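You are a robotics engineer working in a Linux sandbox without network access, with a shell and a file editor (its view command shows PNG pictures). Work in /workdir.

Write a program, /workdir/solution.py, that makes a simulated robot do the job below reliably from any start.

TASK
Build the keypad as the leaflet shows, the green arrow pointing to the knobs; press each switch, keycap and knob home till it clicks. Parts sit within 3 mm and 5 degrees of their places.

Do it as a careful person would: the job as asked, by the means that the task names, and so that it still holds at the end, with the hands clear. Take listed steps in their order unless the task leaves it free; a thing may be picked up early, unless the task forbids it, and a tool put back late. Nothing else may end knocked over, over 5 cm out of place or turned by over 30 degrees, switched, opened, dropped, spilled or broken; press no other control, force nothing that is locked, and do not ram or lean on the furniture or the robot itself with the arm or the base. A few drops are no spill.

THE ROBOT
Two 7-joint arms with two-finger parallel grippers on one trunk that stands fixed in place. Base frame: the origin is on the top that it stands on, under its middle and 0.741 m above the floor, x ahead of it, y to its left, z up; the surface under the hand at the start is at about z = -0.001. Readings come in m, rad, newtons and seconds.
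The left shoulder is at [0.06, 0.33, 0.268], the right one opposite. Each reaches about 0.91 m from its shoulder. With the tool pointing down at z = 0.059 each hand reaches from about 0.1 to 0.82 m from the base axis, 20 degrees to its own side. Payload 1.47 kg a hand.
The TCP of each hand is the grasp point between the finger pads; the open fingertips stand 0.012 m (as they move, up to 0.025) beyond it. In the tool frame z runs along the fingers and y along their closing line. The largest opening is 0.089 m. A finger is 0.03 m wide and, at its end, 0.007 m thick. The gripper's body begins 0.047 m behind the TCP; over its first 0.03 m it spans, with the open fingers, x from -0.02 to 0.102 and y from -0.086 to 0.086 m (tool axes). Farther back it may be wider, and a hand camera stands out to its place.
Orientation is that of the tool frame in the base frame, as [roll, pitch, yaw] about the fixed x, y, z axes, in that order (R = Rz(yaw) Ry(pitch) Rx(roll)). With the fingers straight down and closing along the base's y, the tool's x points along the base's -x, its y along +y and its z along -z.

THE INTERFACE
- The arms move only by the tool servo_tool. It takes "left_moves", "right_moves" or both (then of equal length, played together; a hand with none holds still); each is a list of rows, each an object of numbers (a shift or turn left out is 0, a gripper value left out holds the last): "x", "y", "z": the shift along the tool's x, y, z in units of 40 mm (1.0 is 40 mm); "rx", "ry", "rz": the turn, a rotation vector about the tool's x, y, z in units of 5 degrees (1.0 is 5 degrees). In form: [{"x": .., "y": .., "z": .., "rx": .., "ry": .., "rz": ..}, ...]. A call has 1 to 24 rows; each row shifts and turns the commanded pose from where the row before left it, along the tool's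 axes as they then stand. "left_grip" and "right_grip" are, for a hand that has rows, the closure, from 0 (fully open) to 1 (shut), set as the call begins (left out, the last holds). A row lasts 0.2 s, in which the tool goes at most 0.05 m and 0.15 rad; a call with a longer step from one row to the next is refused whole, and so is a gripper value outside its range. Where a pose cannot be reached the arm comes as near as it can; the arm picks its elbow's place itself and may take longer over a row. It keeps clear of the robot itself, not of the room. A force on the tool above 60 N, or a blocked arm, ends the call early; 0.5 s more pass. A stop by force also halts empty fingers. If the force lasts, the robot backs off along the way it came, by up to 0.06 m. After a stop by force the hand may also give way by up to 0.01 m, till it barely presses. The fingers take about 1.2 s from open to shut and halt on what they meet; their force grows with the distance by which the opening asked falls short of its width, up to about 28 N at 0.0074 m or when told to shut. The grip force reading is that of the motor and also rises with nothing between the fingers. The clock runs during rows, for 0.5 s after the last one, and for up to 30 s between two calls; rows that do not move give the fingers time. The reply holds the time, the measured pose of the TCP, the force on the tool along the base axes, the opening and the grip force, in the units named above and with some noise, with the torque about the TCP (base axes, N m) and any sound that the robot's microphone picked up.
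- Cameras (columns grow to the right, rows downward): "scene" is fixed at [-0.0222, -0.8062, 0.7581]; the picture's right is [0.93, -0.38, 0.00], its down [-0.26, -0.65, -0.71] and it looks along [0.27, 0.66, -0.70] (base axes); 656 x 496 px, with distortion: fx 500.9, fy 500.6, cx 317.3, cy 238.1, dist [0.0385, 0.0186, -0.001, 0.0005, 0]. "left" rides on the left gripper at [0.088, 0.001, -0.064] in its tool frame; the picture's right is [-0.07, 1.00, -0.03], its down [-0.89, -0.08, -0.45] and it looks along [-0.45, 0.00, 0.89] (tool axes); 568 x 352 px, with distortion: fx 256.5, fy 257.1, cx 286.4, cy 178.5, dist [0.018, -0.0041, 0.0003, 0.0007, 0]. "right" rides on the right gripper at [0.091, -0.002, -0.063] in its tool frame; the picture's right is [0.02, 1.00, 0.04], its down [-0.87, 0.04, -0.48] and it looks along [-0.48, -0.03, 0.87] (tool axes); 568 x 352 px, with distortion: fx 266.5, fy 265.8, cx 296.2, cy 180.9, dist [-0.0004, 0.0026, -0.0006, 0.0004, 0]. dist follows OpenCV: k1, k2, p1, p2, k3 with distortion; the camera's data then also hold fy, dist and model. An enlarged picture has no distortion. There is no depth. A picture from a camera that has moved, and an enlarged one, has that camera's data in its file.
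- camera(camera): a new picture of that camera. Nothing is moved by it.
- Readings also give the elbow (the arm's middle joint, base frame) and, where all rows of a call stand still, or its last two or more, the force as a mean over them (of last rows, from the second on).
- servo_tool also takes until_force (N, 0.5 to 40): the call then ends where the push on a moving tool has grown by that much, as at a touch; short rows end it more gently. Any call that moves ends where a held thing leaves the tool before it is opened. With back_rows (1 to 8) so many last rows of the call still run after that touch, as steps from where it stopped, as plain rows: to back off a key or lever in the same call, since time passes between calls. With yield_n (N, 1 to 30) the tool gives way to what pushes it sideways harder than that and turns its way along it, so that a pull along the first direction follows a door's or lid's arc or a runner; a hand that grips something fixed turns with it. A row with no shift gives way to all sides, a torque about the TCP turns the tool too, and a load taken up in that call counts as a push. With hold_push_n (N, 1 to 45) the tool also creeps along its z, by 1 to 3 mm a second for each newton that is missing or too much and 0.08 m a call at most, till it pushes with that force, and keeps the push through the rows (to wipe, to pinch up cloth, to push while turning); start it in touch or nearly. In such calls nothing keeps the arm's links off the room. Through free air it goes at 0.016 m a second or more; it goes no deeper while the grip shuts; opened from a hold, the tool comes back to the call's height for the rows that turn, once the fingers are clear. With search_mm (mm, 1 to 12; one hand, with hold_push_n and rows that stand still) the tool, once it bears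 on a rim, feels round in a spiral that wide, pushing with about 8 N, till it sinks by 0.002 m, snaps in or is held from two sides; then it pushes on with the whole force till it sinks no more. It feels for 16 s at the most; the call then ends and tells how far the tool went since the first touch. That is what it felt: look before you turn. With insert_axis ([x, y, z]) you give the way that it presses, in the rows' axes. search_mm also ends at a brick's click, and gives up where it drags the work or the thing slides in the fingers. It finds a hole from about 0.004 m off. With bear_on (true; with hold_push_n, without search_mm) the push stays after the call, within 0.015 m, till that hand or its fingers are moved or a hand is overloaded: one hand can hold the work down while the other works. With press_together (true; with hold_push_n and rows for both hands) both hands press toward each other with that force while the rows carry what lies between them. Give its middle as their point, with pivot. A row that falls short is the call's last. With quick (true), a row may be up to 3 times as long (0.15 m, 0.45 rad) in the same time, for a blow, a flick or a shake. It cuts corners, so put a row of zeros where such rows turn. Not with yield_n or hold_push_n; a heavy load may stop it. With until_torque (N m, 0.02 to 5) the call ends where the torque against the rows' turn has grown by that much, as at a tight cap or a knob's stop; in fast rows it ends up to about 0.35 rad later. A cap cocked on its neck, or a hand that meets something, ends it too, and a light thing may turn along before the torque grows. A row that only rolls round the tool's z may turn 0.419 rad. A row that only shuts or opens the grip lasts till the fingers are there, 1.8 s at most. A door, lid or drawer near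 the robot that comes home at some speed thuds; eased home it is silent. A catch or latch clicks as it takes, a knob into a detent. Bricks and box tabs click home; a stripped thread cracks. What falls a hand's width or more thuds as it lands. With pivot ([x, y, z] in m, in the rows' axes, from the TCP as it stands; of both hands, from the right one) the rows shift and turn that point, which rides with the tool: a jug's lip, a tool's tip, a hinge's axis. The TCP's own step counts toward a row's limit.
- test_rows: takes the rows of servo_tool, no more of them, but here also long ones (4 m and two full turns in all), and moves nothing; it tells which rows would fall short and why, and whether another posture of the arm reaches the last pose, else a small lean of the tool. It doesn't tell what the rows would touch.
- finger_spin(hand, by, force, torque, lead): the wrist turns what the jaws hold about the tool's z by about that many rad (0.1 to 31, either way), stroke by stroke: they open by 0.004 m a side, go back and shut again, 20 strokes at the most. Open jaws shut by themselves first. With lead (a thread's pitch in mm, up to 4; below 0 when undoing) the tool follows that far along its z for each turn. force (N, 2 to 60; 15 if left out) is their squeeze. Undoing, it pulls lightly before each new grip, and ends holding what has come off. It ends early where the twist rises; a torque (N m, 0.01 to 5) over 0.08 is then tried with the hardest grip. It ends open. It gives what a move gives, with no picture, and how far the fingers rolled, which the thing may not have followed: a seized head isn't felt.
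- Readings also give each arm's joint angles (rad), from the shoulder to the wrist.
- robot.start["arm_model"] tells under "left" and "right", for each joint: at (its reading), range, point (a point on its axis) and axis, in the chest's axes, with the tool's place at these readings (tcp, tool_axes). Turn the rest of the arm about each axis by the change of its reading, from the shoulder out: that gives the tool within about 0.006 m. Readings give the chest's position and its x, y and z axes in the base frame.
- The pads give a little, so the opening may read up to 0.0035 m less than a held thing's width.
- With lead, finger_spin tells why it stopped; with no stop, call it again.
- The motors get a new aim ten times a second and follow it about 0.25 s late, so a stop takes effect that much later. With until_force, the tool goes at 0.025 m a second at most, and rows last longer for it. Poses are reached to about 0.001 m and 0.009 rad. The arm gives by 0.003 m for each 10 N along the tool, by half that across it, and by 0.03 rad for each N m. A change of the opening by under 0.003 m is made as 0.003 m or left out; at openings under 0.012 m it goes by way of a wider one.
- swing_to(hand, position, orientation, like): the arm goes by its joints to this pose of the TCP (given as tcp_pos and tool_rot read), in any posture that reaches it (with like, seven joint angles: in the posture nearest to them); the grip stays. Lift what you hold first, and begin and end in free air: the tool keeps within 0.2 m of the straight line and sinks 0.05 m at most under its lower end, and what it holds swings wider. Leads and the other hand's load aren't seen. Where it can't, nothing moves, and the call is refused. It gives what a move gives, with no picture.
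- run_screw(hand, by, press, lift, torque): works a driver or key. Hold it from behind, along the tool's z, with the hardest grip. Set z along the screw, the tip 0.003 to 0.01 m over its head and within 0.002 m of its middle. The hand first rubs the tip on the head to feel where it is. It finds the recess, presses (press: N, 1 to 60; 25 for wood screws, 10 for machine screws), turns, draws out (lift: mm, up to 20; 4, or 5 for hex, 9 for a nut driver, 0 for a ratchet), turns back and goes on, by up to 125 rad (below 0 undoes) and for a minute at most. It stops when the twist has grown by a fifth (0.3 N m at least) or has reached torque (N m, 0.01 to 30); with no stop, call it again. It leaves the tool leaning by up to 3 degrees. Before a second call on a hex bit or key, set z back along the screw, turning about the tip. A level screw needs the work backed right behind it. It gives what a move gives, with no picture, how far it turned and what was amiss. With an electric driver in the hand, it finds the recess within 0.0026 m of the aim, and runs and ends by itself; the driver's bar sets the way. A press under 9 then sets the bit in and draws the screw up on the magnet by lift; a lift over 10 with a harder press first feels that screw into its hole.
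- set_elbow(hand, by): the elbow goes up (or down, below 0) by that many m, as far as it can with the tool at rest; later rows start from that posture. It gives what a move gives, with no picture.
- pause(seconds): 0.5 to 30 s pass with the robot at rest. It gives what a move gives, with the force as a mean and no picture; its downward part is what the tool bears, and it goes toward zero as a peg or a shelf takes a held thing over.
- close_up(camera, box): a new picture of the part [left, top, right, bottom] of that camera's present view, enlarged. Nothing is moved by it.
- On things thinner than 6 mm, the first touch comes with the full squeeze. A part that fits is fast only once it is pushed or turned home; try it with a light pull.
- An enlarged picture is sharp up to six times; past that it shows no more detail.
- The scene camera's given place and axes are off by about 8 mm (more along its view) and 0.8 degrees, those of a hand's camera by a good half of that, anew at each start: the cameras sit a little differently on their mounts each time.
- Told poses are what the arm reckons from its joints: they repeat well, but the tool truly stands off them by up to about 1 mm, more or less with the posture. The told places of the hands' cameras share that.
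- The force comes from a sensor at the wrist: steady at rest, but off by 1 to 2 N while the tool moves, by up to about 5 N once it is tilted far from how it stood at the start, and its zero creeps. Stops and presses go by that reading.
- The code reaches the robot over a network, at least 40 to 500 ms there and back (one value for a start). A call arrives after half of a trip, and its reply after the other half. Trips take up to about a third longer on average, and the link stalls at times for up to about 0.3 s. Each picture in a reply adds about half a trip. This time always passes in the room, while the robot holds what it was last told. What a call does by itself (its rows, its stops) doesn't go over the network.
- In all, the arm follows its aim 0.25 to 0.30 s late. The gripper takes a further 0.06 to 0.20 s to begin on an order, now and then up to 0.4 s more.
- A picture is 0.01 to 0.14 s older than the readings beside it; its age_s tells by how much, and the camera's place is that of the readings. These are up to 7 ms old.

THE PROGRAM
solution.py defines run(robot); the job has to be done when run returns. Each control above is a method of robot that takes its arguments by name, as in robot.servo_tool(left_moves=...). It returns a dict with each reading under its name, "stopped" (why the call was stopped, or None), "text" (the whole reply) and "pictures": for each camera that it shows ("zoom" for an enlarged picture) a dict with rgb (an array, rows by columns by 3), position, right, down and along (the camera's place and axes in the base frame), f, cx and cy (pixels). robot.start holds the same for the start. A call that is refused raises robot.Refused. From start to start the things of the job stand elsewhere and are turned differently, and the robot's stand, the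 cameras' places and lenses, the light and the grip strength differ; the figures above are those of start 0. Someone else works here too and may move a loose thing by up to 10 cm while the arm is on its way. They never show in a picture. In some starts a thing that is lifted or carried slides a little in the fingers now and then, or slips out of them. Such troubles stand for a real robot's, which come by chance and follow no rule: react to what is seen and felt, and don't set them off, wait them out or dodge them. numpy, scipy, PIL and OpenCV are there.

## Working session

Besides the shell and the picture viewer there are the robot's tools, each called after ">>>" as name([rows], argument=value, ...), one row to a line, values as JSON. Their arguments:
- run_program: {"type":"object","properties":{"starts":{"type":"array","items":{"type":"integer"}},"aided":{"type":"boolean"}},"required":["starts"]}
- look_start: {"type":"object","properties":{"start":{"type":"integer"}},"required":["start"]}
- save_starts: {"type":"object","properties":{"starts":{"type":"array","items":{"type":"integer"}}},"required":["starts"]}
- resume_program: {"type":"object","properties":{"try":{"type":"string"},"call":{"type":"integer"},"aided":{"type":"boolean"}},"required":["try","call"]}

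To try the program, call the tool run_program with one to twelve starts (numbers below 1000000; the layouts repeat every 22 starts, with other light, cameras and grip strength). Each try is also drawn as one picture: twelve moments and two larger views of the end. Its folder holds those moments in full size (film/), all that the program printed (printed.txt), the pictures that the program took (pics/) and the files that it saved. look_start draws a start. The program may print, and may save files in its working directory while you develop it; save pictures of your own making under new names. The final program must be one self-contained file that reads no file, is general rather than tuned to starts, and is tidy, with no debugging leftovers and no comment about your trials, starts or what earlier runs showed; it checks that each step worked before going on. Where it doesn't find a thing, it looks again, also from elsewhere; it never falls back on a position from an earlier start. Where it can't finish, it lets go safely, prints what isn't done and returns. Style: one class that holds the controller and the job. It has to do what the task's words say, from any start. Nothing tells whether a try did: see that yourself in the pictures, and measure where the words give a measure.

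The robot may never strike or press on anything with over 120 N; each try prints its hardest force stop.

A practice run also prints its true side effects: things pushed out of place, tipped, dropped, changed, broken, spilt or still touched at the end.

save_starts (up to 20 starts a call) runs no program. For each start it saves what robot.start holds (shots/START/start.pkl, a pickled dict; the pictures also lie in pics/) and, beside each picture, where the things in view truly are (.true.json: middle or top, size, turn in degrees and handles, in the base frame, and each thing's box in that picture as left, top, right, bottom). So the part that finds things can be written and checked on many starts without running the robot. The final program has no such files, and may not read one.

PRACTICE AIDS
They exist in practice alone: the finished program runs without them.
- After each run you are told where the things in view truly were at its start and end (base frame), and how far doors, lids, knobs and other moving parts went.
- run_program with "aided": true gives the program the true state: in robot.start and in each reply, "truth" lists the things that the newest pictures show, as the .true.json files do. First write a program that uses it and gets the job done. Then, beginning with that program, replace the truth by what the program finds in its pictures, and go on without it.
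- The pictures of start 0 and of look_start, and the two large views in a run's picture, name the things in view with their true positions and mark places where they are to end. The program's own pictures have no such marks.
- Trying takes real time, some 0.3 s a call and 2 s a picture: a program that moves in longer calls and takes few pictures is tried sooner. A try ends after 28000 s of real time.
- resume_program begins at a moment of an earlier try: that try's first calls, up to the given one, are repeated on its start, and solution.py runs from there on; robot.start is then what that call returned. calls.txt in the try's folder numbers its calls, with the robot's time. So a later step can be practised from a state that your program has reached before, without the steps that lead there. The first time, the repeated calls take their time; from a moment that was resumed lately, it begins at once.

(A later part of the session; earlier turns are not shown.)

```bash
cd /workdir && cat src/a_head.py src/b_leaflet.py
```

```text
"""Builds the keypad: seven switches, then two rows of keycaps as the leaflet shows, then two knobs.

Lengths are in metres in the base frame. The shapes of the parts are given at nominal size and are
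multiplied by the scale that is measured on the case.
"""
import itertools
from types import SimpleNamespace as Item

import cv2
import numpy as np
from scipy.optimize import least_squares, linear_sum_assignment
from scipy.spatial.transform import Rotation

MM = 0.001
UP = np.array([0.0, 0.0, 1.0])
HANDS = ("left", "right")
SQUARE = np.array([(-1.0, -1.0), (1.0, -1.0), (1.0, 1.0), (-1.0, 1.0)])

# The case, in its own frame: origin in the middle of the plate, x toward the knobs.
# The sockets are listed in the order in which the leaflet caps them.
CASE_HALF = np.array([82, 50]) * MM
CASE_HEIGHT = 25 * MM
SOCKETS = np.array([(-49, 23), (-23, 23), (3, 23), (-62, -23), (-36, -23), (-10, -23), (16, -23)]) * MM
SOCKET_HALF = 7.1 * MM
SHAFTS = np.array([(56, 23), (56, -23)]) * MM
COLOURS = ("red", "yellow", "green", "blue", "purple", "white", "black")


# ---------------------------------------------------------------- geometry and cameras

def turn(axis, angle):
    return Rotation.from_euler(axis, angle).as_matrix()


def wrap(angle, period=2 * np.pi):
    return (angle + period / 2) % period - period / 2


def norm(vectors):
    return np.linalg.norm(vectors, axis=-1)


def unit(vectors):
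    return vectors / np.maximum(norm(vectors), 1e-12)[..., None]


def lifted(points, z):
    """Points of a plane at the height z."""
    points = np.asarray(points, float)[..., :2]
    return np.concatenate([points, np.full(points.shape[:-1] + (1,), z)], -1)


def make_view(picture, camera):
    """A picture with its camera's data; pixel centres lie on whole numbers."""
    axes = Rotation.from_matrix([picture["right"], picture["down"], picture["along"]]).as_matrix()
    return Item(rgb=np.ascontiguousarray(picture["rgb"]), camera=camera, axes=axes,
                position=np.array(picture["position"], float),
                focal=np.array([picture["f"], picture.get("fy", picture["f"])], float),
                centre=np.array([picture["cx"], picture["cy"]], float) - 0.5,
                dist=np.array(picture.get("dist", np.zeros(5)), float))


def remounted(view, mount):
    """The view with its camera shifted by mount[:3] and turned by mount[3:], in its own axes."""
    return Item(**{**vars(view), "position": view.position + mount[:3] @ view.axes,
                   "axes": Rotation.from_rotvec(mount[3:]).as_matrix().T @ view.axes})


def distort(view, flat):
    k1, k2, p1, p2 = view.dist[:4]
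    x, y = flat[..., 0], flat[..., 1]
    r2 = np.minimum(x * x + y * y, 3.0)
    gain = 1 + k1 * r2 + k2 * r2 * r2
    return np.stack([x * gain + 2 * p1 * x * y + p2 * (r2 + 2 * x * x),
                     y * gain + p1 * (r2 + 2 * y * y) + 2 * p2 * x * y], -1)


def project(view, points):
    local = (np.asarray(points) - view.position) @ view.axes.T
    return view.centre + view.focal * distort(view, local[..., :2] / np.maximum(local[..., 2:], 1e-3))


def rays(view, pixels):
    seen = (np.asarray(pixels, float) - view.centre) / view.focal
    flat = seen
    for _ in range(6):
        flat = flat + seen - distort(view, flat)
    return unit(lifted(flat, 1.0) @ view.axes)


def on_level(view, pixels, z):
    """Where the rays through these pixels meet the level plane at z."""
    ray = rays(view, pixels)
    return view.position + ray * ((z - view.position[2]) / np.minimum(ray[..., 2:], -1e-3))


def in_picture(view, pixels, margin=0.0):
    size = np.array(view.rgb.shape[1::-1])
    return ((pixels >= margin) & (pixels <= size - 1 - margin)).all(-1)


def sample(image, pixels):
    """Bilinear samples of an image at an (n, m, 2) array of pixels."""
    return cv2.remap(image, np.ascontiguousarray(pixels, np.float32), None, cv2.INTER_LINEAR,
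                     borderMode=cv2.BORDER_REPLICATE)


def dark_quads(grey, levels, min_area, opening):
    """Four-sided dark patches, corners clockwise in the picture, each listed once."""
    found = []
    for level in levels:
        mask = cv2.morphologyEx((grey < level).astype(np.uint8), cv2.MORPH_OPEN,
                                np.ones((opening, opening), np.uint8))
        for contour in cv2.findContours(mask, cv2.RETR_LIST, cv2.CHAIN_APPROX_NONE)[0]:
            area = -cv2.contourArea(contour, True)
            if area < min_area:
                continue
            hull = cv2.convexHull(contour).astype(np.float32)
            if len(hull) < 4 or area < 0.85 * cv2.contourArea(hull):
                continue
            quad = cv2.approxPolyN(hull, 4).reshape(-1, 2)
            if len(quad) != 4 or area < 0.82 * cv2.contourArea(quad):
                continue
            if all(norm(quad[:, None] - known).min(1).max() > 1.5 for known in found):
                found.append(quad)
    return found


# ---------------------------------------------------------------- the leaflet

# Printed colours of the keys and knobs, relative to the grey of the printed case.
PRINTED = {"red": (1.25, 0.45, 0.45), "yellow": (1.3, 0.95, 0.3), "green": (0.45, 0.85, 0.5),
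           "blue": (0.4, 0.6, 1.2), "purple": (0.8, 0.45, 1.1), "white": (1.3, 1.3, 1.3),
           "black": (0.45, 0.45, 0.45), "knob": (1.35, 0.95, 0.3)}
PANEL_HALF = np.array([0.07, 0.0427])
# The leaflet's frame: origin in the middle of its foot, x to the reader's right, y away from the reader.
PANEL_PLACE = np.array([0.121, 0.03, 0.056])
LEAFLET_SIZE = np.array([0.43, 0.2, 0.265])
LEAFLET_LEAN = np.radians(60)


def read_panel(rgb, quad):
    """Reads a quad as the leaflet's plan of the keypad: (misfit, the colour of each socket, the plan's grey)."""
    plan = np.float32(SQUARE * CASE_HALF * (1, -1))
    to_picture = cv2.getPerspectiveTransform(plan, np.float32(quad))

    def colour(centres, offsets):
        pixels = cv2.perspectiveTransform(np.float32(centres[:, None] + offsets), to_picture)
        return np.median(sample(rgb, pixels).astype(float) + 1, axis=1)

    ring = np.vstack([SQUARE * 4.5, (SQUARE + np.roll(SQUARE, 1, 0)) * 2.7]) * MM
    bare = colour(np.array([(x, y) for x in (-65, -30, 0, 35, 70) for y in (-42, 0, 42)]) * MM, SQUARE * MM)
    grey = np.median(bare, axis=0)
    cost = norm(colour(SOCKETS, ring)[:, None] / grey - np.array([PRINTED[name] for name in COLOURS]))
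    sockets, names = linear_sum_assignment(cost)
    misfit = (cost[sockets, names].mean() + 0.5 * norm(colour(SHAFTS, ring) / grey - PRINTED["knob"]).mean()
              + norm(bare / grey - 1).mean())
    return misfit, [COLOURS[k] for k in names], grey


def find_panel(view):
    """The best match for the leaflet's plan in a view, or None."""
    grey = cv2.GaussianBlur(cv2.cvtColor(view.rgb, cv2.COLOR_RGB2GRAY), (0, 0), 0.7)
    best = None
    for quad in dark_quads(grey, 30 * 1.1 ** np.arange(21), 300, 5):
        for k in range(4):
            corners = np.roll(quad, k, 0)
            misfit, colours, plate = read_panel(view.rgb, corners)
            if misfit < (best.misfit if best else 0.7):
                best = Item(view=view, corners=corners, misfit=misfit, colours=colours, grey=plate)
    return best


def locate_leaflet(panels):
    """The leaflet's frame, from views of its plan."""
    def misses(x):
        axes = turn("z", x[3]) @ turn("x", x[4])
        corners = x[:3] + lifted(SQUARE * PANEL_HALF * (1, -1) * x[5], 0) @ axes.T
        terms = [(x[2] - PANEL_PLACE[2]) / 0.005, (x[4] - LEAFLET_LEAN) / 0.01, (x[5] - 1) / 0.025]
        for panel in panels:
            off = project(panel.view, corners) - panel.corners
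            terms += [*(off - off.mean(0)).ravel(), *off.mean(0) / (0.02 * panel.view.focal)]
        return np.array(terms)

    middle = on_level(panels[0].view, panels[0].corners.mean(0), PANEL_PLACE[2])
    foot = on_level(panels[0].view, panels[0].corners[[3, 2]], 0.015)
    yaw = np.arctan2(*(foot[1] - foot[0])[1::-1])
    x = least_squares(misses, [*middle, yaw, LEAFLET_LEAN, 1.0], x_scale=0.01).x
    axes = turn("z", x[3])
    return Item(origin=lifted(x[:3] - axes @ PANEL_PLACE, 0.0), axes=axes)
```

```bash
cd /workdir && cat src/e_arm.py src/f_ctrl.py
```

```text
# ---------------------------------------------------------------- the arms
# A hand's pose is (x, y, z, yaw, tilt): the place of its fingertips, the direction in which its camera
# stands out, and how far the fingertips are swung to that side from pointing straight down.

SHOULDER = {"left": np.array([0.06, 0.33, 0.268]), "right": np.array([0.06, -0.33, 0.268])}
JOINT_SIGNS = {"left": np.array([-1, 1, -1, 1, -1, 1, -1]), "right": np.ones(7)}
UPPER_ARM = np.array([0.0525, 0.0, 0.293])
FOREARM = np.array([-0.0775, 0.0, 0.3425])
WRIST_OFFSET = 0.076
HAND_LENGTH = 0.247
FINGERTIP = 0.0245
FULL_OPENING = 0.0889
ELBOW_LIMIT, ROLL_LIMIT = 3.13, 3.0

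# Balls that cover each link: x, y, z in its frame, and the radius.
LINK_BALLS = {
    "upper": [(0, 0, 0.13, 0.065), (0, 0, 0.21, 0.065), (0.05, 0, 0.293, 0.08)],
    "fore": [(-0.06, 0, 0.06, 0.075), (-0.078, 0, 0.13, 0.055), (-0.078, 0, 0.19, 0.05),
             (-0.078, 0, 0.25, 0.055)],
    "wrist": [(0, 0.03, 0, 0.055), (0, -0.03, 0, 0.055), (-0.076, 0, 0, 0.05), (-0.076, 0, 0.06, 0.042)],
    "tool": [(0, 0, -0.13, 0.042), (0, 0.018, -0.085, 0.038), (0, -0.018, -0.085, 0.038),
             (0, 0.035, -0.055, 0.022), (0, -0.035, -0.055, 0.022), (0.06, 0, -0.09, 0.02),
             (0.093, 0, -0.072, 0.022), (0, 0, -0.015, 0.03), (0, 0, 0.01, 0.024)]}
RADII = np.array([ball[3] for balls in LINK_BALLS.values() for ball in balls])
FIRST_HAND_BALL = len(LINK_BALLS["upper"]) + len(LINK_BALLS["fore"])
# Upright cylinders of the trunk and of the arms' feet: x, y, radius, top.
TRUNK = [(0.0, 0.0, 0.052, 0.04), (0.0, 0.0, 0.018, 1.0), (0.0, 0.0, 0.035, 0.11), (0.04, 0.0, 0.028, 0.11)]
FOOT = {hand: (*SHOULDER[hand][:2], 0.055, 0.33) for hand in HANDS}


def other(hand):
    return HANDS[1 - HANDS.index(hand)]


def pose_at(place, z, yaw, tilt=0.0):
    return np.array([place[0], place[1], z, yaw, tilt])


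def heading(yaw):
    return np.array([np.cos(yaw), np.sin(yaw), 0.0])


def tool_frames(poses):
    """TCPs and tool axes of an array of poses."""
    poses = np.atleast_2d(poses)
    axes = turn("z", poses[:, [3]]) @ np.diag([1.0, -1.0, -1.0]) @ turn("y", poses[:, [4]])
    return poses[:, :3] - FINGERTIP * axes[:, :, 2], axes


def pose_of(tcp, axes):
    yaw = np.arctan2(axes[0, 1], -axes[1, 1])
    return np.array([*tcp + FINGERTIP * axes[:, 2], yaw, np.arctan2(axes[:, 2] @ heading(yaw), -axes[2, 2])])


def steps_along(path, length, angle):
    """Poses along a path, without its first, no farther apart than this length and angle."""
    steps = []
    for a, b in zip(path, path[1:]):
        swing = norm(b[3:] - a[3:])
        count = np.ceil(max((norm(b[:3] - a[:3]) + FINGERTIP * abs(b[4] - a[4])) / length, swing / angle, 1))
        steps.append(np.linspace(a, b, int(count) + 1)[1:])
    return np.vstack(steps)


def rows_through(frame, frames):
    """The rows that take the tool from one frame through the others."""
    rows = []
    for (tcp, axes), (next_tcp, next_axes) in zip([frame] + frames, frames):
        shift = (next_tcp - tcp) @ axes / 0.04
        spin = Rotation.from_matrix(axes.T @ next_axes).as_rotvec(degrees=True) / 5
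        rows.append(dict(zip(("x", "y", "z", "rx", "ry", "rz"), np.r_[shift, spin].round(6).tolist())))
    return rows


def arm_balls(hand, joints):
    """Centres of the balls that cover the arm, for an (n, 7) array of joint angles."""
    angles = np.atleast_2d(joints) * JOINT_SIGNS[hand]
    axes = list(itertools.accumulate((turn(a, angles[:, [k]]) for k, a in enumerate("zyzyzyz")), np.matmul))
    elbow = SHOULDER[hand] + axes[2] @ UPPER_ARM
    wrist = elbow + axes[3] @ FOREARM
    tcp = wrist + axes[5] @ (-WRIST_OFFSET, 0.0, HAND_LENGTH)
    frames = [(SHOULDER[hand][None], axes[2]), (elbow, axes[3]), (wrist, axes[5]), (tcp, axes[6] * (-1, -1, 1))]
    return np.concatenate([origin[:, None] + np.array(balls)[:, :3] @ link.transpose(0, 2, 1)
                           for (origin, link), balls in zip(frames, LINK_BALLS.values())], axis=1)


def likely_joints(hand, poses):
    """The most upright posture for each pose, and how awkward it is (infinite where there is none)."""
    def angle_about(axis, a, b):
        return np.arctan2((np.cross(a, b) * axis).sum(-1), (a * b).sum(-1))

    upper, fore = norm(UPPER_ARM), norm(FOREARM)
    upper_kink, fore_kink = np.arcsin(UPPER_ARM[0] / upper), np.arcsin(-FOREARM[0] / fore)
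    tcp, axes = tool_frames(poses)
    x, y, z = axes.transpose(2, 0, 1)[:, :, None]
    root = tcp[:, None] - HAND_LENGTH * z - SHOULDER[hand]
    swivel = np.array([0, 0.2, -0.2, 0.5, -0.5, 0.9, -0.9, 1.3, -1.3, 1.7, -1.7])
    q7 = wrap(np.arctan2(-(root * y)[..., :2].sum(-1), (root * x)[..., :2].sum(-1)) + swivel)
    outward = np.cos(q7)[..., None] * x - np.sin(q7)[..., None] * y
    reach = root - WRIST_OFFSET * outward
    along, across = (reach * z).sum(-1), (reach * outward).sum(-1)
    cos_bend = (norm(reach) ** 2 - upper ** 2 - fore ** 2) / (2 * upper * fore)
    bend = np.arccos(np.clip(cos_bend, -1, 1))
    slant = np.arctan2(upper * np.sin(bend), fore + upper * np.cos(bend)) + fore_kink
    cos_wrist = norm(reach) * np.cos(slant) / np.hypot(along, across)
    q4 = bend + upper_kink + fore_kink
    q6 = np.arctan2(across, along) - np.arccos(np.clip(cos_wrist, -1, 1))
    forearm = np.sin(q6)[..., None] * outward + np.cos(q6)[..., None] * z
    hinge = unit(np.cross(reach, forearm))
    q5 = angle_about(forearm, hinge, np.cross(outward, z))
    arm = np.cos(q4)[..., None] * forearm - np.sin(q4)[..., None] * np.cross(hinge, forearm)
    side = np.where((np.cross(UP, arm) * hinge).sum(-1) < 0, -1, 1)
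    q2 = side * np.arccos(np.clip(arm[..., 2], -1, 1))
    q1 = np.arctan2(side * arm[..., 1], side * arm[..., 0])
    q3 = angle_about(arm, np.stack([-np.sin(q1), np.cos(q1), 0 * q1], -1), hinge)
    possible = (cos_bend < 0.99) & (abs(cos_wrist) < 1) & (q4 < ELBOW_LIMIT) & (abs(q7) < ROLL_LIMIT)
    awkward = np.where(possible, 2 * abs(hinge[..., 2]) + 0.5 * abs(swivel), np.inf)
    best = np.arange(len(tcp)), awkward.argmin(1)
    return np.stack([q1, q2, q3, q4, q5, q6, q7], -1)[best] * JOINT_SIGNS[hand], awkward[best]


def cylinder_gap(points, x, y, radius, top):
    side, above = norm(points[..., :2] - (x, y)) - radius, points[..., 2] - top
    return np.where(above > 0, np.hypot(np.maximum(side, 0), above), side)


def body_gap(hand, balls):
    """How far each posture keeps from the trunk and the arms' feet."""
    gaps = [(cylinder_gap(balls, *cylinder) - RADII).min(1) for cylinder in TRUNK + [FOOT[other(hand)]]]
    gaps.append((cylinder_gap(balls, *FOOT[hand]) - RADII)[:, FIRST_HAND_BALL:].min(1))
    return np.min(gaps, axis=0)


def arms_gap(balls, other_balls):
    """How far each posture of one arm keeps from all the given postures of the other."""
    return np.min([(norm(balls[:, :, None] - one) - RADII - RADII[:, None]).min((1, 2))
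                   for one in other_balls], axis=0)


def leaflet_gap(leaflet, points):
    """A lower bound of the distance to the leaflet and its stand."""
    x, y, z = np.moveaxis((points - leaflet.origin) @ leaflet.axes, -1, 0)
    front = z * np.cos(LEAFLET_LEAN) - y * np.sin(LEAFLET_LEAN)
    profile = np.max([front, z - LEAFLET_SIZE[2], y - LEAFLET_SIZE[1]], axis=0)
    side = abs(x) - LEAFLET_SIZE[0] / 2
    return np.where((side > 0) & (profile > 0), np.hypot(side, profile), np.maximum(side, profile))


def likely_walls(leaflet, free_balls):
    """Planes (normals, offsets) beyond which a wall may stand: behind the leaflet and at the table's ends.

    The leaflet may stand askew, so each wall is taken at three angles. None cuts where the arms are.
    """
    normals, offsets = [], []
    for (angle, distance), skew in itertools.product([(0, 0.7), (90, 0.25), (180, 0.7)], (-10, 0, 10)):
        normal = leaflet.axes @ heading(np.radians(angle + skew))
        normals.append(normal)
        offsets.append(max(leaflet.origin @ normal + distance, (free_balls @ normal + RADII).max() + 0.01,
                           *(SHOULDER[hand] @ normal + 0.18 for hand in HANDS)))
    return np.array(normals), np.array(offsets)


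# ---------------------------------------------------------------- the controller and the job

TRAVEL_HEIGHT = 0.072


class Setback(Exception):
    """A step did not work out."""


class KeypadJob:
    def __init__(self, robot):
        self.robot = robot
        self.readings = dict(robot.start)
        self.aim = {hand: self.frame(hand) for hand in HANDS}
        self.first_views = {name: make_view(picture, name) for name, picture in robot.start["pictures"].items()}
        self.lens = {hand: self.in_tool_frame(self.first_views[hand], *self.frame(hand)) for hand in HANDS}
        self.mount = {name: np.zeros(6) for name in self.first_views}
        self.random = np.random.default_rng(0)
        self.sounds = []
        self.table = -0.005
        self.scale = 0.96
        self.white = np.ones(3)
        self.leaflet = self.walls = self.colours = self.case = None

    # ------------------------------------------------------------ moving

    def frame(self, hand):
        """The measured TCP and tool axes."""
        return (np.array(self.readings[hand + "_tcp_pos"]),
                Rotation.from_euler("xyz", self.readings[hand + "_tool_rot"]).as_matrix())

    def pose(self, hand):
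        return pose_of(*self.frame(hand))

    def balls(self, hand):
        return arm_balls(hand, self.readings[hand + "_joint angles"])

    def servo(self, hand, poses, **options):
        """One call through these poses. Returns whether a touch ended it."""
        frames = list(zip(*tool_frames(poses)))
        reply = self.robot.servo_tool(**{hand + "_moves": rows_through(self.aim[hand], frames)}, **options)
        self.readings.update(reply)
        self.sounds += [line for line in reply["text"].splitlines() if line.startswith("heard")]
        self.aim[hand] = frames[-1]
        stopped = reply["stopped"] or ""
        if "row's line" in stopped:
            tcp, axes = frames[-1]
            self.aim[hand] = lifted(tcp, self.frame(hand)[0][2]), axes
        elif stopped or "out of reach" in reply["text"]:
            self.aim[hand] = self.frame(hand)
            raise Setback(f"the {hand} hand was {stopped or 'short of its aim'}")
        return bool(stopped)

    def move(self, hand, *path, step=0.045, rest=0, opening=None):
        """Goes through these poses on straight lines, then rests for so many rows."""
        start = pose_of(*self.aim[hand])
        start[3] = path[0][3] - wrap(path[0][3] - start[3])
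        poses = np.vstack([steps_along([start, *path], step, 0.14), np.tile(path[-1], (rest, 1))])
        options = {} if opening is None else {hand + "_grip": 1 - opening / FULL_OPENING}
        for part in np.array_split(poses, -(-len(poses) // 24)):
            self.servo(hand, part, **options)

    def judge(self, hand, poses):
        """What the arm's model says of each pose."""
        joints, awkward = likely_joints(hand, poses)
        balls = arm_balls(hand, joints)
        normals, offsets = self.walls
        room = (np.minimum(leaflet_gap(self.leaflet, balls), (offsets - balls @ normals.T).min(2)) - RADII).min(1)
        body = body_gap(hand, balls)
        cost = (awkward + 60 * np.maximum(0.035 - room, 0) + 40 * np.maximum(0.025 - body, 0)
                + 3 * np.maximum(abs(joints[:, 6]) - 2.7, 0) + 3 * np.maximum(1.0 - joints[:, 3], 0))
        return Item(joints=joints, balls=balls, room=room, cost=np.where(body < -0.025, np.inf, cost))

    def pose_costs(self, hand, poses):
        verdict = self.judge(hand, poses)
        return np.where(verdict.room < 0.003, np.inf, verdict.cost)

    def in_reach(self, hand, path):
        """Asks the robot whether the hand can follow this path from where it is."""
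        poses = steps_along(path, 0.2, 0.9)
        rows = rows_through(self.aim[hand], list(zip(*tool_frames(poses))))
        try:
            return "would fall short" not in self.robot.test_rows(**{hand + "_moves": rows})["text"]
        except self.robot.Refused:
            return False

    def routes(self, hand, goal):
        """Paths to the goal that keep clear of the room, best first: straight, or by way of a third pose."""
        start = pose_of(*self.aim[hand])
        short_turn = wrap(goal[3] - start[3])
        paths = []
        for swing in short_turn, short_turn - np.copysign(2 * np.pi, short_turn):
            end = np.r_[goal[:3], start[3] + swing, goal[4]]
            shares = self.random.uniform(0, 1, (50, 4))[:, [0, 0, 1, 2, 3]]
            detours = self.random.normal(0, 1, (50, 5)) * (0.1, 0.1, 0, 0.5, 0.1) * np.linspace(0.2, 1.5, 50)[:, None]
            paths += [[start, end]] + [[start, via, end] for via in start + shares * (end - start) + detours]
        samples = [np.vstack([start, steps_along(path, 0.03, 0.25)]) for path in paths]
        verdict = self.judge(hand, np.vstack(samples))
        crowding = 40 * np.maximum(0.02 - arms_gap(verdict.balls, self.balls(other(hand))), 0)
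        penalty = np.minimum(verdict.cost, 8.0) + crowding
        ranked = []
        for path, end, poses in zip(paths, np.cumsum([len(poses) for poses in samples]), samples):
            span = slice(end - len(poses), end)
            roll = np.r_[self.readings[hand + "_joint angles"][6], verdict.joints[span, 6][1:]]
            if verdict.room[span].min() >= min(0.003, verdict.room[0] - 0.002) and abs(np.diff(roll)).max() < 3.0:
                ranked.append((0.1 * len(poses) + penalty[span].sum(), path))
        return [path for _, path in sorted(ranked, key=lambda entry: entry[0])]

    def route(self, hand, stops):
        """A path to the first of these poses, from which the others are in reach; or None."""
        for path in self.routes(hand, stops[0])[:7:3]:
            whole_turns = np.array([0, 0, 0, path[-1][3] - stops[0][3], 0])
            if self.in_reach(hand, path + [stop + whole_turns for stop in stops[1:]]):
                return path
        return None

    def make_room(self, hand, stops):
        """Parks the other arm if it is in the way of these poses."""
        idle = other(hand)
        needed = self.judge(hand, steps_along([self.pose(hand), *stops], 0.08, 10)).balls
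        if arms_gap(self.balls(idle), needed)[0] > 0.05:
            return
        spots = np.array([pose_at(SHOULDER[idle] + reach * heading(bearing), self.table + height, bearing + roll)
                          for reach in (0.24, 0.3, 0.38) for bearing in np.radians(np.arange(-90, 91, 15))
                          for height in (0.1, 0.17) for roll in np.radians([-135, -70, 0, 70, 135])])
        gaps = arms_gap(self.judge(idle, spots).balls, needed)
        effort = norm(spots[:, :3] - self.pose(idle)[:3]) + 0.05 * abs(wrap(spots[:, 3] - self.pose(idle)[3]))
        costs = self.pose_costs(idle, spots) + 20 * np.maximum(0.2 - gaps, 0) + effort
        for spot in spots[np.argsort(costs)[:6]]:
            path = self.route(idle, [spot])
            if path:
                return self.move(idle, *path)

    def travel(self, hand, *stops, opening=None):
        """Goes to the first pose if all are in reach from there, and comes to rest. Returns whether it did."""
        if not np.isfinite(self.pose_costs(hand, np.array(stops))).all():
            return False
        self.make_room(hand, stops)
        path = self.route(hand, stops)
        if path:
            self.move(hand, *path, rest=2, opening=opening)
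        return bool(path)

    # ------------------------------------------------------------ looking

    @staticmethod
    def in_tool_frame(view, tcp, axes):
        return Item(**{**vars(view), "position": (view.position - tcp) @ axes, "axes": view.axes @ axes})

    def view_from(self, hand, tcp, axes):
        """The geometry of the hand's camera with the tool in this frame."""
        lens = remounted(self.lens[hand], self.mount[hand])
        return Item(**{**vars(lens), "position": tcp + axes @ lens.position, "axes": lens.axes @ axes.T})

    def look(self, camera, at=None, radius=0.02):
        """A picture of all that the camera sees, or an enlarged one of the surroundings of a point."""
        wide = self.view_from(camera, *self.frame(camera)) if camera in HANDS else self.first_views[camera]
        size = np.array(wide.rgb.shape[1::-1])
        half, middle = size / 2, size / 2
        if at is not None:
            depth = max((at - wide.position) @ wide.axes[2], 0.02)
            half = half * np.clip(radius * wide.focal[1] / depth / half[1], 1 / 6, 1)
            middle = np.clip(project(wide, at), half, size - half)
        box = np.r_[middle - half, middle + half].round().astype(int).tolist()
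        told = make_view(self.robot.close_up(camera=camera, box=box)["pictures"]["zoom"], camera)
        told.rgb = (told.rgb / self.white).astype(np.float32)
        view = remounted(told, self.mount[camera])
        view.told = told
        return view

    def read_leaflet(self):
        """Finds the leaflet's plan; takes from it the order of the caps, the room's layout and the light's colour."""
        glimpses = [panel for panel in map(find_panel, self.first_views.values()) if panel]
        panels = [find_panel(self.look(glimpse.view.camera, radius=0.09,
                                       at=on_level(glimpse.view, glimpse.corners.mean(0), PANEL_PLACE[2])))
                  for glimpse in glimpses]
        panels = sorted(filter(None, panels), key=lambda panel: panel.misfit)
        self.colours = panels[0].colours
        grey = np.mean([panel.grey for panel in panels], axis=0)
        self.white = grey / grey.mean()
        self.leaflet = locate_leaflet(panels)
        self.walls = likely_walls(self.leaflet, np.vstack([self.balls(hand) for hand in HANDS]))

    def sight(self, view, points):
        """Which of these points the view shows well, with nothing of the robot in front of them."""
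        pixels = project(view, points)
        line = points - view.position
        seen = (in_picture(view, pixels, 14) & (pixels[:, 1] < 0.68 * view.rgb.shape[0])
                & (norm(line) < 0.42) & (unit(line)[:, 2] < -0.55))
        between = view.position + line[:, None] * np.linspace(0.3, 1, 12)[:, None]
        for cylinder in TRUNK + list(FOOT.values()):
            seen &= cylinder_gap(between, *cylinder).min(1) > 0.012
        idle = self.balls(other(view.camera))[0, FIRST_HAND_BALL:]
        return seen & ((norm(between[:, ::2, None] - idle) - RADII[FIRST_HAND_BALL:]).min((1, 2)) > 0.01)

    def survey(self):
        """Yields views from one place after another, till the table before the leaflet has been seen."""
        grid = np.array(list(itertools.product(np.arange(-0.58, 0.6, 0.04), np.arange(-0.5, 0.11, 0.04), [0])))
        unseen = lifted(self.leaflet.origin + grid @ self.leaflet.axes.T, self.table)
        unseen = unseen[(leaflet_gap(self.leaflet, unseen) > 0.01) & (unseen[:, 0] > 0)]
        spots = []
        for hand in HANDS:
            poses = np.array([pose_at(SHOULDER[hand] + reach * heading(bearing), self.table + 0.17, yaw)
                              for reach, bearing, yaw in self.random.uniform((0.25, -1.6, -np.pi), (0.6, 1.6, np.pi), (300, 3))])
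            spots += [(hand, pose) for pose in poses[self.pose_costs(hand, poses) < 0.5][:100]]
        while spots and len(unseen):
            gains = [self.sight(self.view_from(hand, *next(zip(*tool_frames(pose)))), unseen).sum()
                     for hand, pose in spots]
            if max(gains) < 1:
                return
            hand, pose = spots.pop(int(np.argmax(gains)))
            if self.travel(hand, pose, opening=0.03):
                view = self.look(hand)
                unseen = unseen[~self.sight(view, unseen)]
                yield view
```

```bash
cd /workdir && cat dev/lib.py dev/spy.py dev/collect.py dev/mont.py
```

```text
import glob, sys, pickle, json, os, time
sys.path.insert(0,'/workdir/dev'); from mont import mont
for _f in sorted(glob.glob('/workdir/src/*.py')): exec(compile(open(_f).read(),_f,'exec'))
np.set_printoptions(suppress=True,linewidth=200,precision=3)
def shot(i): return pickle.load(open(f'/workdir/shots/{i}/start.pkl','rb'))
def truth(i):
    out=[]
    for f in glob.glob(f'/workdir/shots/{i%22}/pics/*.true.json')+glob.glob(f'/workdir/shots/{i%22}/extra*.json'):
        for t in json.load(open(f))['things']:
            if not any(t['centre']==o['centre'] for o in out): out.append(t)
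    return out

# ---- development wrapper: logs calls, keeps pictures
import pickle, time, traceback
np.set_printoptions(suppress=True,linewidth=250,precision=4)
LOG=open('log.txt','w')
def log(*a): print(*a,file=LOG,flush=True)
class Spy:
    def __init__(s,r): s.r=r; s.start=r.start; s.Refused=r.Refused; s.n=0; s.truth=r.start.get('truth'); s.f=open('pics.pkl','wb'); s.tag=''; s.st=dict(r.start); s.job=None
    def __getattr__(s,name):
        def call(**kw):
            o=getattr(s.r,name)(**kw); s.n+=1
            if o.get('truth'): s.truth=o['truth']
            who='/'.join(f.name for f in traceback.extract_stack()[-5:-1] if f.name not in('servo','move','look','wrapped','<genexpr>'))
            if name=='test_rows':
                if 'every row' not in o['text']: log(s.n,'test',who,o['text'][:230])
            elif name in('close_up','camera'):
                p=dict(list(o['pictures'].values())[0]); p['rgb']=cv2.imencode('.jpg',p['rgb'],[1,97,cv2.IMWRITE_JPEG_SAMPLING_FACTOR,cv2.IMWRITE_JPEG_SAMPLING_FACTOR_444])[1]; j=s.job
                pickle.dump(dict(p,n=s.n,camera=kw['camera'],tag=s.tag,who=who,truth=o.get('truth'),white=j.white,mount=j.mount[kw['camera']],table=j.table,scale=j.scale,case=j.case,frame=j.frame(kw['camera']) if kw['camera']!='scene' else None,fitted=getattr(j,'fitted',None)),s.f); s.f.flush()
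                log(s.n,'pic',who,s.tag)
            else:
                s.st.update(o); h=kw.get('hand') or ('left' if 'left_moves' in kw else 'right')
                extra=[l[:200] for l in o['text'].split('\n') if not l.startswith(('clock','left_','right_','chest','hardest','stops so')) and 'joints allow' not in l]
                extra=['TOUCH' if 'as much as was asked' in l else l for l in extra]
                p=pose_of(np.array(o[h+'_tcp_pos']),Rotation.from_euler('xyz',o[h+'_tool_rot']).as_matrix())
                log(s.n,'mv',who,h[0],'t',o['clock'],np.r_[p[:3]*1000,np.degrees(p[3:])].round(1).tolist(),'F',o[h+'_force'],'gap',o[h+'_finger_gap'],*extra,'| q',o[h+'_joint angles'])
            return o
        return call
def run(robot):
    r=Spy(robot); j=r.job=KeypadJob(r)
    j.read_leaflet(); log('leaflet',j.leaflet.origin,j.colours,j.white)
    T=[]
    def note():
        for t in r.truth:
            if 'leaf' not in t['name'] and not any(t['centre']==o['centre'] for o in T): T.append(t)
    note(); case=[t for t in T if 'case' in t['name']][0]
    seen=set(); r.tag='survey'
    for k,v in enumerate(j.survey()):
        note()
        for i,t in enumerate(T):
            if t is not case and i not in seen and j.sight(v,np.array([t['centre']]))[0]:
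                seen.add(i); r.tag=('far',t['name'],t['centre'],t['yaw']); j.look(v.camera,np.array(t['centre']),0.025)
        log('SURVEY',k,len(seen),len(T)-1); r.tag='survey'
        if len(seen)>=16 or k>8: break
    j.table=case['foot_top_z'][0]; c=np.array(case['centre']); a=np.radians(case['yaw'])
    for h in HANDS:
        res=''
        for p in np.vstack([SOCKETS,SHAFTS]):
            p=c+turn('z',a)@lifted(p,0)*.96; n=0
            for y in(a,a+np.pi):
                st=[pose_at(p,j.table+TRAVEL_HEIGHT,y),pose_at(p,j.table+.02,y)]
                if np.isfinite(j.pose_costs(h,np.array(st))).all():
                    j.make_room(h,st); n+=bool(j.route(h,st))
            res+=str(n)
        log('CASE',h,res)
        for y in(a,a+np.pi,a+np.pi/2):
            if j.travel(h,pose_at(c-.03*heading(y),j.table+.085,y)): r.tag='case'; j.look(h)
    for t in sorted(T,key=lambda t:t['centre'][1]):
        if t is case: continue
        p=np.array(t['centre']); opts=[]
        for h in HANDS:
            for k in range(4):
                for tl in(0,.26,-.26,.52,-.52,.75,-.75):
                    y=np.radians(t['yaw']+90*k); st=[pose_at(p,j.table+TRAVEL_HEIGHT,y,tl),pose_at(p,j.table+.004+.015*abs(np.sin(tl)),y,tl)]
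                    cost=j.pose_costs(h,np.array(st)).max()+(3+2*abs(tl) if tl else 0)+norm(p-SHOULDER[h])+.05*abs(wrap(y-j.pose(h)[3]))
                    if np.isfinite(cost): opts.append((cost,h,st))
        opts.sort(key=lambda o:o[0])
        for n,(cost,h,st) in enumerate(opts[:14]):
            if j.travel(h,*st,opening=.03):
                b=j.balls(h); wall=((j.walls[1]-b@j.walls[0].T).min(2)-RADII).min()
                log('PART',t['name'],p,'try',n,h,'cost %.2f'%cost,'tilt',st[0][4],'wall %.3f'%wall,'elbow off %.3f'%norm(b[0,2]-j.judge(h,st[0]).balls[0,2]))
                r.tag=('near',t['name'],t['centre'],t['yaw']); j.look(h,p,0.025); break
        else: log('PART',t['name'],p,'FAILED',len(opts))
import cv2, numpy as np, sys
def mont(ims, cols, w=None):
    if w: ims=[cv2.resize(i,(w,int(i.shape[0]*w/i.shape[1])),interpolation=cv2.INTER_AREA) for i in ims]
    H=max(i.shape[0] for i in ims); W=max(i.shape[1] for i in ims)
    rows=(len(ims)+cols-1)//cols
    out=np.zeros((rows*H,cols*W,3),np.uint8)
    for k,i in enumerate(ims):
        if i.ndim==2: i=np.dstack([i]*3)
        r,c=divmod(k,cols); out[r*H:r*H+i.shape[0],c*W:c*W+i.shape[1]]=i
    return out
if __name__=='__main__':
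    out,cols,w=sys.argv[1],int(sys.argv[2]),int(sys.argv[3])
    ims=[]
    for f in sys.argv[4:]:
        i=cv2.imread(f)
        if w: i=cv2.resize(i,(w,int(i.shape[0]*w/i.shape[1])),interpolation=cv2.INTER_AREA)
        cv2.putText(i,f[-28:],(2,12),0,0.4,(0,255,255),1); ims.append(i)
    cv2.imwrite(out,mont(ims,cols))
```

```bash
cd /workdir && grep -E " test |PART|CASE|SURVEY" runs/009_start7/log.txt | cut -c1-260 | tail -70; ls runs/009_start7 runs/009_start7/film
```

```text
SURVEY 9 15 15
CASE left 222122222
CASE right 222222222
PART green keycap [ 0.328 -0.379  0.002] try 0 right cost 0.39 tilt 0.0 wall 0.261 elbow off 0.023
PART black keycap [ 0.332 -0.323  0.002] try 0 right cost 0.41 tilt 0.0 wall 0.242 elbow off 0.049
PART purple keycap [ 0.339 -0.247  0.002] try 0 right cost 0.42 tilt 0.0 wall 0.239 elbow off 0.052
PART brass knob [ 0.277 -0.158  0.003] try 0 right cost 0.42 tilt 0.0 wall 0.339 elbow off 0.063
PART red keycap [ 0.244 -0.101  0.002] try 0 right cost 0.42 tilt 0.0 wall 0.361 elbow off 0.057
PART white keycap [ 0.278 -0.075  0.002] try 0 right cost 0.46 tilt 0.0 wall 0.296 elbow off 0.049
PART blue keycap [ 0.254 -0.042  0.002] try 0 right cost 0.47 tilt 0.0 wall 0.340 elbow off 0.037
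PART yellow keycap [0.271 0.045 0.002] try 0 left cost 0.46 tilt 0.0 wall 0.103 elbow off 0.007
PART key switch [0.214 0.094 0.003] try 0 left cost 0.41 tilt 0.0 wall 0.051 elbow off 0.030
PART key switch [0.328 0.109 0.003] try 0 left cost 0.89 tilt 0.0 wall 0.106 elbow off 0.019
PART key switch [0.041 0.16  0.003] try 1 right cost 2.43 tilt 0.0 wall 0.245 elbow off 0.073
153 test run/travel/route/in_reach right hand would fall short: row 3, 4 (row 3: the arm would meet the other arm; short by 0.009 m and 0.14 rad; no clear posture reaches the last pose from here; it does with the tool turned by [0.052, 0.262, 0.0] rad about th
154 test run/travel/route/in_reach right hand would fall short: row 3, 4 (row 3: the arm would meet the other arm; short by 0.009 m and 0.017 rad; no clear posture reaches the last pose from here; it does with the tool turned by [0.052, 0.262, 0.0] rad about t
155 test run/travel/route/in_reach right hand would fall short: row 1, 2, 3 (row 1: the arm would meet the other arm; short by 0.054 m and 0.733 rad; no clear posture reaches the last pose from here; it does with the tool turned by [0.052, 0.262, 0.0] rad abou
156 test run/travel/route/in_reach right hand would fall short: row 3, 4 (row 3: the arm would meet the other arm; short by 0.023 m and 0.314 rad; no clear posture reaches the last pose from here; it does with the tool turned by [0.227, 0.14, 0.0] rad about th
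157 test run/travel/route/in_reach right hand would fall short: row 4, 5 (row 4: the arm would meet the other arm; short by 0.022 m and 0.122 rad; no clear posture reaches the last pose from here; it does with the tool turned by [0.227, 0.14, 0.0] rad about th
158 test run/travel/route/in_reach right hand would fall short: row 3, 4 (row 3: the arm would meet the other arm; short by 0.032 m and 0.576 rad; no clear posture reaches the last pose from here; it does with the tool turned by [0.227, 0.14, 0.0] rad about th
159 test run/travel/route/in_reach right hand would fall short: row 5, 6 (row 5: the arm would meet the other arm; short by 0.009 m and 0.122 rad; no clear posture reaches the last pose from here; it does with the tool turned by [-0.14, 0.227, 0.0] rad about t
160 test run/travel/route/in_reach right hand would fall short: row 1, 2, 3, 4, 5, 6 (row 1: the arm would meet the other arm; short by 0.018 m and 0.855 rad; no clear posture reaches the last pose from here; it does with the tool turned by [-0.14, 0.227, 0.0]
161 test run/travel/route/in_reach right hand would fall short: row 1, 2, 3, 4, 5, 6 (row 1: the arm would meet the other arm; short by 0.027 m and 0.733 rad; no clear posture reaches the last pose from here; it does with the tool turned by [-0.14, 0.227, 0.0]
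164 test run/travel/route/in_reach left hand would fall short: row 2, 3, 4, 5 (row 2: the arm would meet the robot's body; short by 0.111 m and 0.192 rad; another posture of the arm reaches the last pose)
165 test run/travel/route/in_reach left hand would fall short: row 2, 3, 4 (row 2: the arm would meet the robot's body; short by 0.068 m and 0.332 rad; another posture of the arm reaches the last pose)
PART key switch [0.096 0.205 0.003] try 6 right cost 4.50 tilt -0.26 wall 0.304 elbow off 0.161
PART key switch [0.363 0.287 0.003] try 0 left cost 0.45 tilt 0.0 wall 0.065 elbow off 0.033
175 test run/travel/route/in_reach left hand would fall short: row 3, 4 (row 3: the arm would meet the robot's body; short by 0.01 m and 0.052 rad; another posture of the arm reaches the last pose)
176 test run/travel/route/in_reach left hand would fall short: row 3, 4 (row 3: the arm would meet the robot's body; short by 0.015 m and 0.14 rad; another posture of the arm reaches the last pose)
177 test run/travel/route/in_reach left hand would fall short: row 2, 3 (row 2: the arm would meet the robot's body; short by 0.01 m and 0.017 rad; another posture of the arm reaches the last pose)
178 test run/travel/route/in_reach left hand would fall short: row 4, 5 (row 4: the arm would meet the robot's body; short by 0.016 m and 0.07 rad; another posture of the arm reaches the last pose)
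179 test run/travel/route/in_reach left hand would fall short: row 3, 4 (row 3: the arm would meet the robot's body; short by 0.018 m and 0.07 rad; another posture of the arm reaches the last pose)
180 test run/travel/route/in_reach left hand would fall short: row 2, 3 (row 2: the arm would meet the robot's body; short by 0.016 m and 0.052 rad; another posture of the arm reaches the last pose)
181 test run/travel/route/in_reach left hand would fall short: row 3, 4 (row 3: the arm would meet the robot's body; short by 0.028 m and 0.297 rad; no clear posture reaches the last pose from here)
182 test run/travel/route/in_reach left hand would fall short: row 3, 4 (row 3: the arm would meet the robot's body; short by 0.032 m and 0.314 rad; no clear posture reaches the last pose from here)
183 test run/travel/route/in_reach left hand would fall short: row 3, 4 (row 3: the arm would meet the robot's body; short by 0.029 m and 0.576 rad; no clear posture reaches the last pose from here)
186 test run/travel/route/in_reach right hand would fall short: row 3, 4 (row 3: the arm would meet the other arm; short by 0.078 m and 0.07 rad; no clear posture reaches the last pose from here)
187 test run/travel/route/in_reach right hand would fall short: row 3, 4 (row 3: the arm would meet the robot's body; short by 0.05 m and 0.105 rad; no clear posture reaches the last pose from here)
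188 test run/travel/route/in_reach right hand would fall short: row 3, 4 (row 3: the arm would meet the other arm; short by 0.108 m and 0.07 rad; no clear posture reaches the last pose from here)
191 test run/travel/route/in_reach right hand would fall short: row 6, 7 (row 6: the arm would meet the robot's body; short by 0.055 m and 0.14 rad; no clear posture reaches the last pose from here)
192 test run/travel/route/in_reach right hand would fall short: row 4, 5, 6 (row 4: the arm would meet the robot's body; short by 0.011 m and 0.07 rad; no clear posture reaches the last pose from here)
193 test run/travel/route/in_reach right hand would fall short: row 4, 5, 6 (row 4: the arm would meet the robot's body; short by 0.036 m and 0.436 rad; no clear posture reaches the last pose from here)
194 test run/travel/route/in_reach left hand would fall short: row 2, 3 (row 2: the arm would meet the robot's body; short by 0.035 m and 0.087 rad; no clear posture reaches the last pose from here)
195 test run/travel/route/in_reach left hand would fall short: row 4, 5 (row 4: the arm would meet the robot's body; short by 0.033 m and 0.087 rad; no clear posture reaches the last pose from here)
196 test run/travel/route/in_reach left hand would fall short: row 3, 4 (row 3: the arm would meet the robot's body; short by 0.034 m and 0.052 rad; no clear posture reaches the last pose from here)
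199 test run/travel/route/in_reach right hand would fall short: row 2, 3, 4 (row 2: the arm would meet the other arm; short by 0.009 m and 0.0 rad; no clear posture reaches the last pose from here)
200 test run/travel/route/in_reach right hand would fall short: row 3, 4 (row 3: the arm would meet the robot's body; short by 0.087 m and 0.227 rad; no clear posture reaches the last pose from here)
201 test run/travel/route/in_reach right hand would fall short: row 3, 4 (row 3: the arm would meet the robot's body; short by 0.094 m and 0.157 rad; no clear posture reaches the last pose from here)
202 test run/travel/route/in_reach left hand would fall short: row 3, 4 (row 3: the arm would meet the robot's body; short by 0.054 m and 0.07 rad; no clear posture reaches the last pose from here)
203 test run/travel/route/in_reach left hand would fall short: row 3, 4 (row 3: the arm would meet the robot's body; short by 0.055 m and 0.07 rad; no clear posture reaches the last pose from here)
204 test run/travel/route/in_reach left hand would fall short: row 4, 5 (row 4: the arm would meet the robot's body; short by 0.054 m and 0.157 rad; no clear posture reaches the last pose from here)
207 test run/travel/route/in_reach right hand would fall short: row 4, 5, 6 (row 4: the arm would meet the robot's body; short by 0.012 m and 0.105 rad; no clear posture reaches the last pose from here)
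208 test run/travel/route/in_reach right hand would fall short: row 3, 4, 5 (row 3: the arm would meet the robot's body; short by 0.017 m and 0.157 rad; no clear posture reaches the last pose from here)
209 test run/travel/route/in_reach right hand would fall short: row 6, 7 (row 6: the arm would meet the robot's body; short by 0.083 m and 0.785 rad; no clear posture reaches the last pose from here)
210 test run/travel/route/in_reach left hand would fall short: row 4, 5 (row 4: the arm would meet the robot's body; short by 0.036 m and 0.314 rad; no clear posture reaches the last pose from here)
211 test run/travel/route/in_reach left hand would fall short: row 5, 6 (row 5: the arm would meet the robot's body; short by 0.039 m and 0.14 rad; no clear posture reaches the last pose from here)
212 test run/travel/route/in_reach left hand would fall short: row 5, 6 (row 5: the arm would meet the robot's body; short by 0.034 m and 0.471 rad; no clear posture reaches the last pose from here)
215 test run/travel/route/in_reach right hand would fall short: row 2, 3, 4 (row 2: the arm would meet the robot's body; short by 0.04 m and 0.052 rad; no clear posture reaches the last pose from here)
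216 test run/travel/route/in_reach right hand would fall short: row 3, 4 (row 3: the arm would meet the robot's body; short by 0.089 m and 0.279 rad; no clear posture reaches the last pose from here)
217 test run/travel/route/in_reach right hand would fall short: row 2, 3, 4 (row 2: the arm would meet the other arm; short by 0.067 m and 0.07 rad; no clear posture reaches the last pose from here)
220 test run/travel/route/in_reach right hand would fall short: row 5, 6 (row 5: the arm would meet the robot's body; short by 0.066 m and 0.419 rad; no clear posture reaches the last pose from here)
221 test run/travel/route/in_reach right hand would fall short: row 4, 5 (row 4: the arm would meet the robot's body; short by 0.085 m and 0.506 rad; no clear posture reaches the last pose from here)
222 test run/travel/route/in_reach right hand would fall short: row 2, 3, 4, 5 (row 2: the arm would meet the other arm; short by 0.004 m and 0.017 rad; no clear posture reaches the last pose from here)
223 test run/travel/route/in_reach left hand would fall short: row 3, 4 (row 3: the arm would meet the robot's body; short by 0.037 m and 0.279 rad; no clear posture reaches the last pose from here; it does with the tool turned by [-0.14, 0.227, 0.0] rad about
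224 test run/travel/route/in_reach left hand would fall short: row 2, 3, 4, 5 (row 2: the arm would meet the robot's body; short by 0.032 m and 0.035 rad; no clear posture reaches the last pose from here; it does with the tool turned by [-0.14, 0.227, 0.0] rad
PART key switch [0.138 0.369 0.003] FAILED 16
225 test run/travel/route/in_reach left hand would fall short: row 8 (row 8: the arm would meet the robot's body; short by 0.007 m and 0.0 rad; another posture of the arm reaches the last pose)
226 test run/travel/route/in_reach left hand would fall short: row 7 (row 7: the arm would meet the robot's body; short by 0.007 m and 0.0 rad; another posture of the arm reaches the last pose)
227 test run/travel/route/in_reach left hand would fall short: row 7 (row 7: the arm would meet the robot's body; short by 0.007 m and 0.0 rad; another posture of the arm reaches the last pose)
PART key switch [0.226 0.381 0.003] try 1 left cost 4.11 tilt 0.26 wall 0.028 elbow off 0.064
runs/009_start7:
calls.txt
film
film.png
log.txt
pics
pics.pkl
printed.txt
solution.py

runs/009_start7/film:
00_0s.png
01_12s.png
02_32s.png
03_48s.png
04_59s.png
05_78s.png
06_93s.png
07_117s.png
08_133s.png
09_149s.png
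10_179s.png
11_199s.png
```

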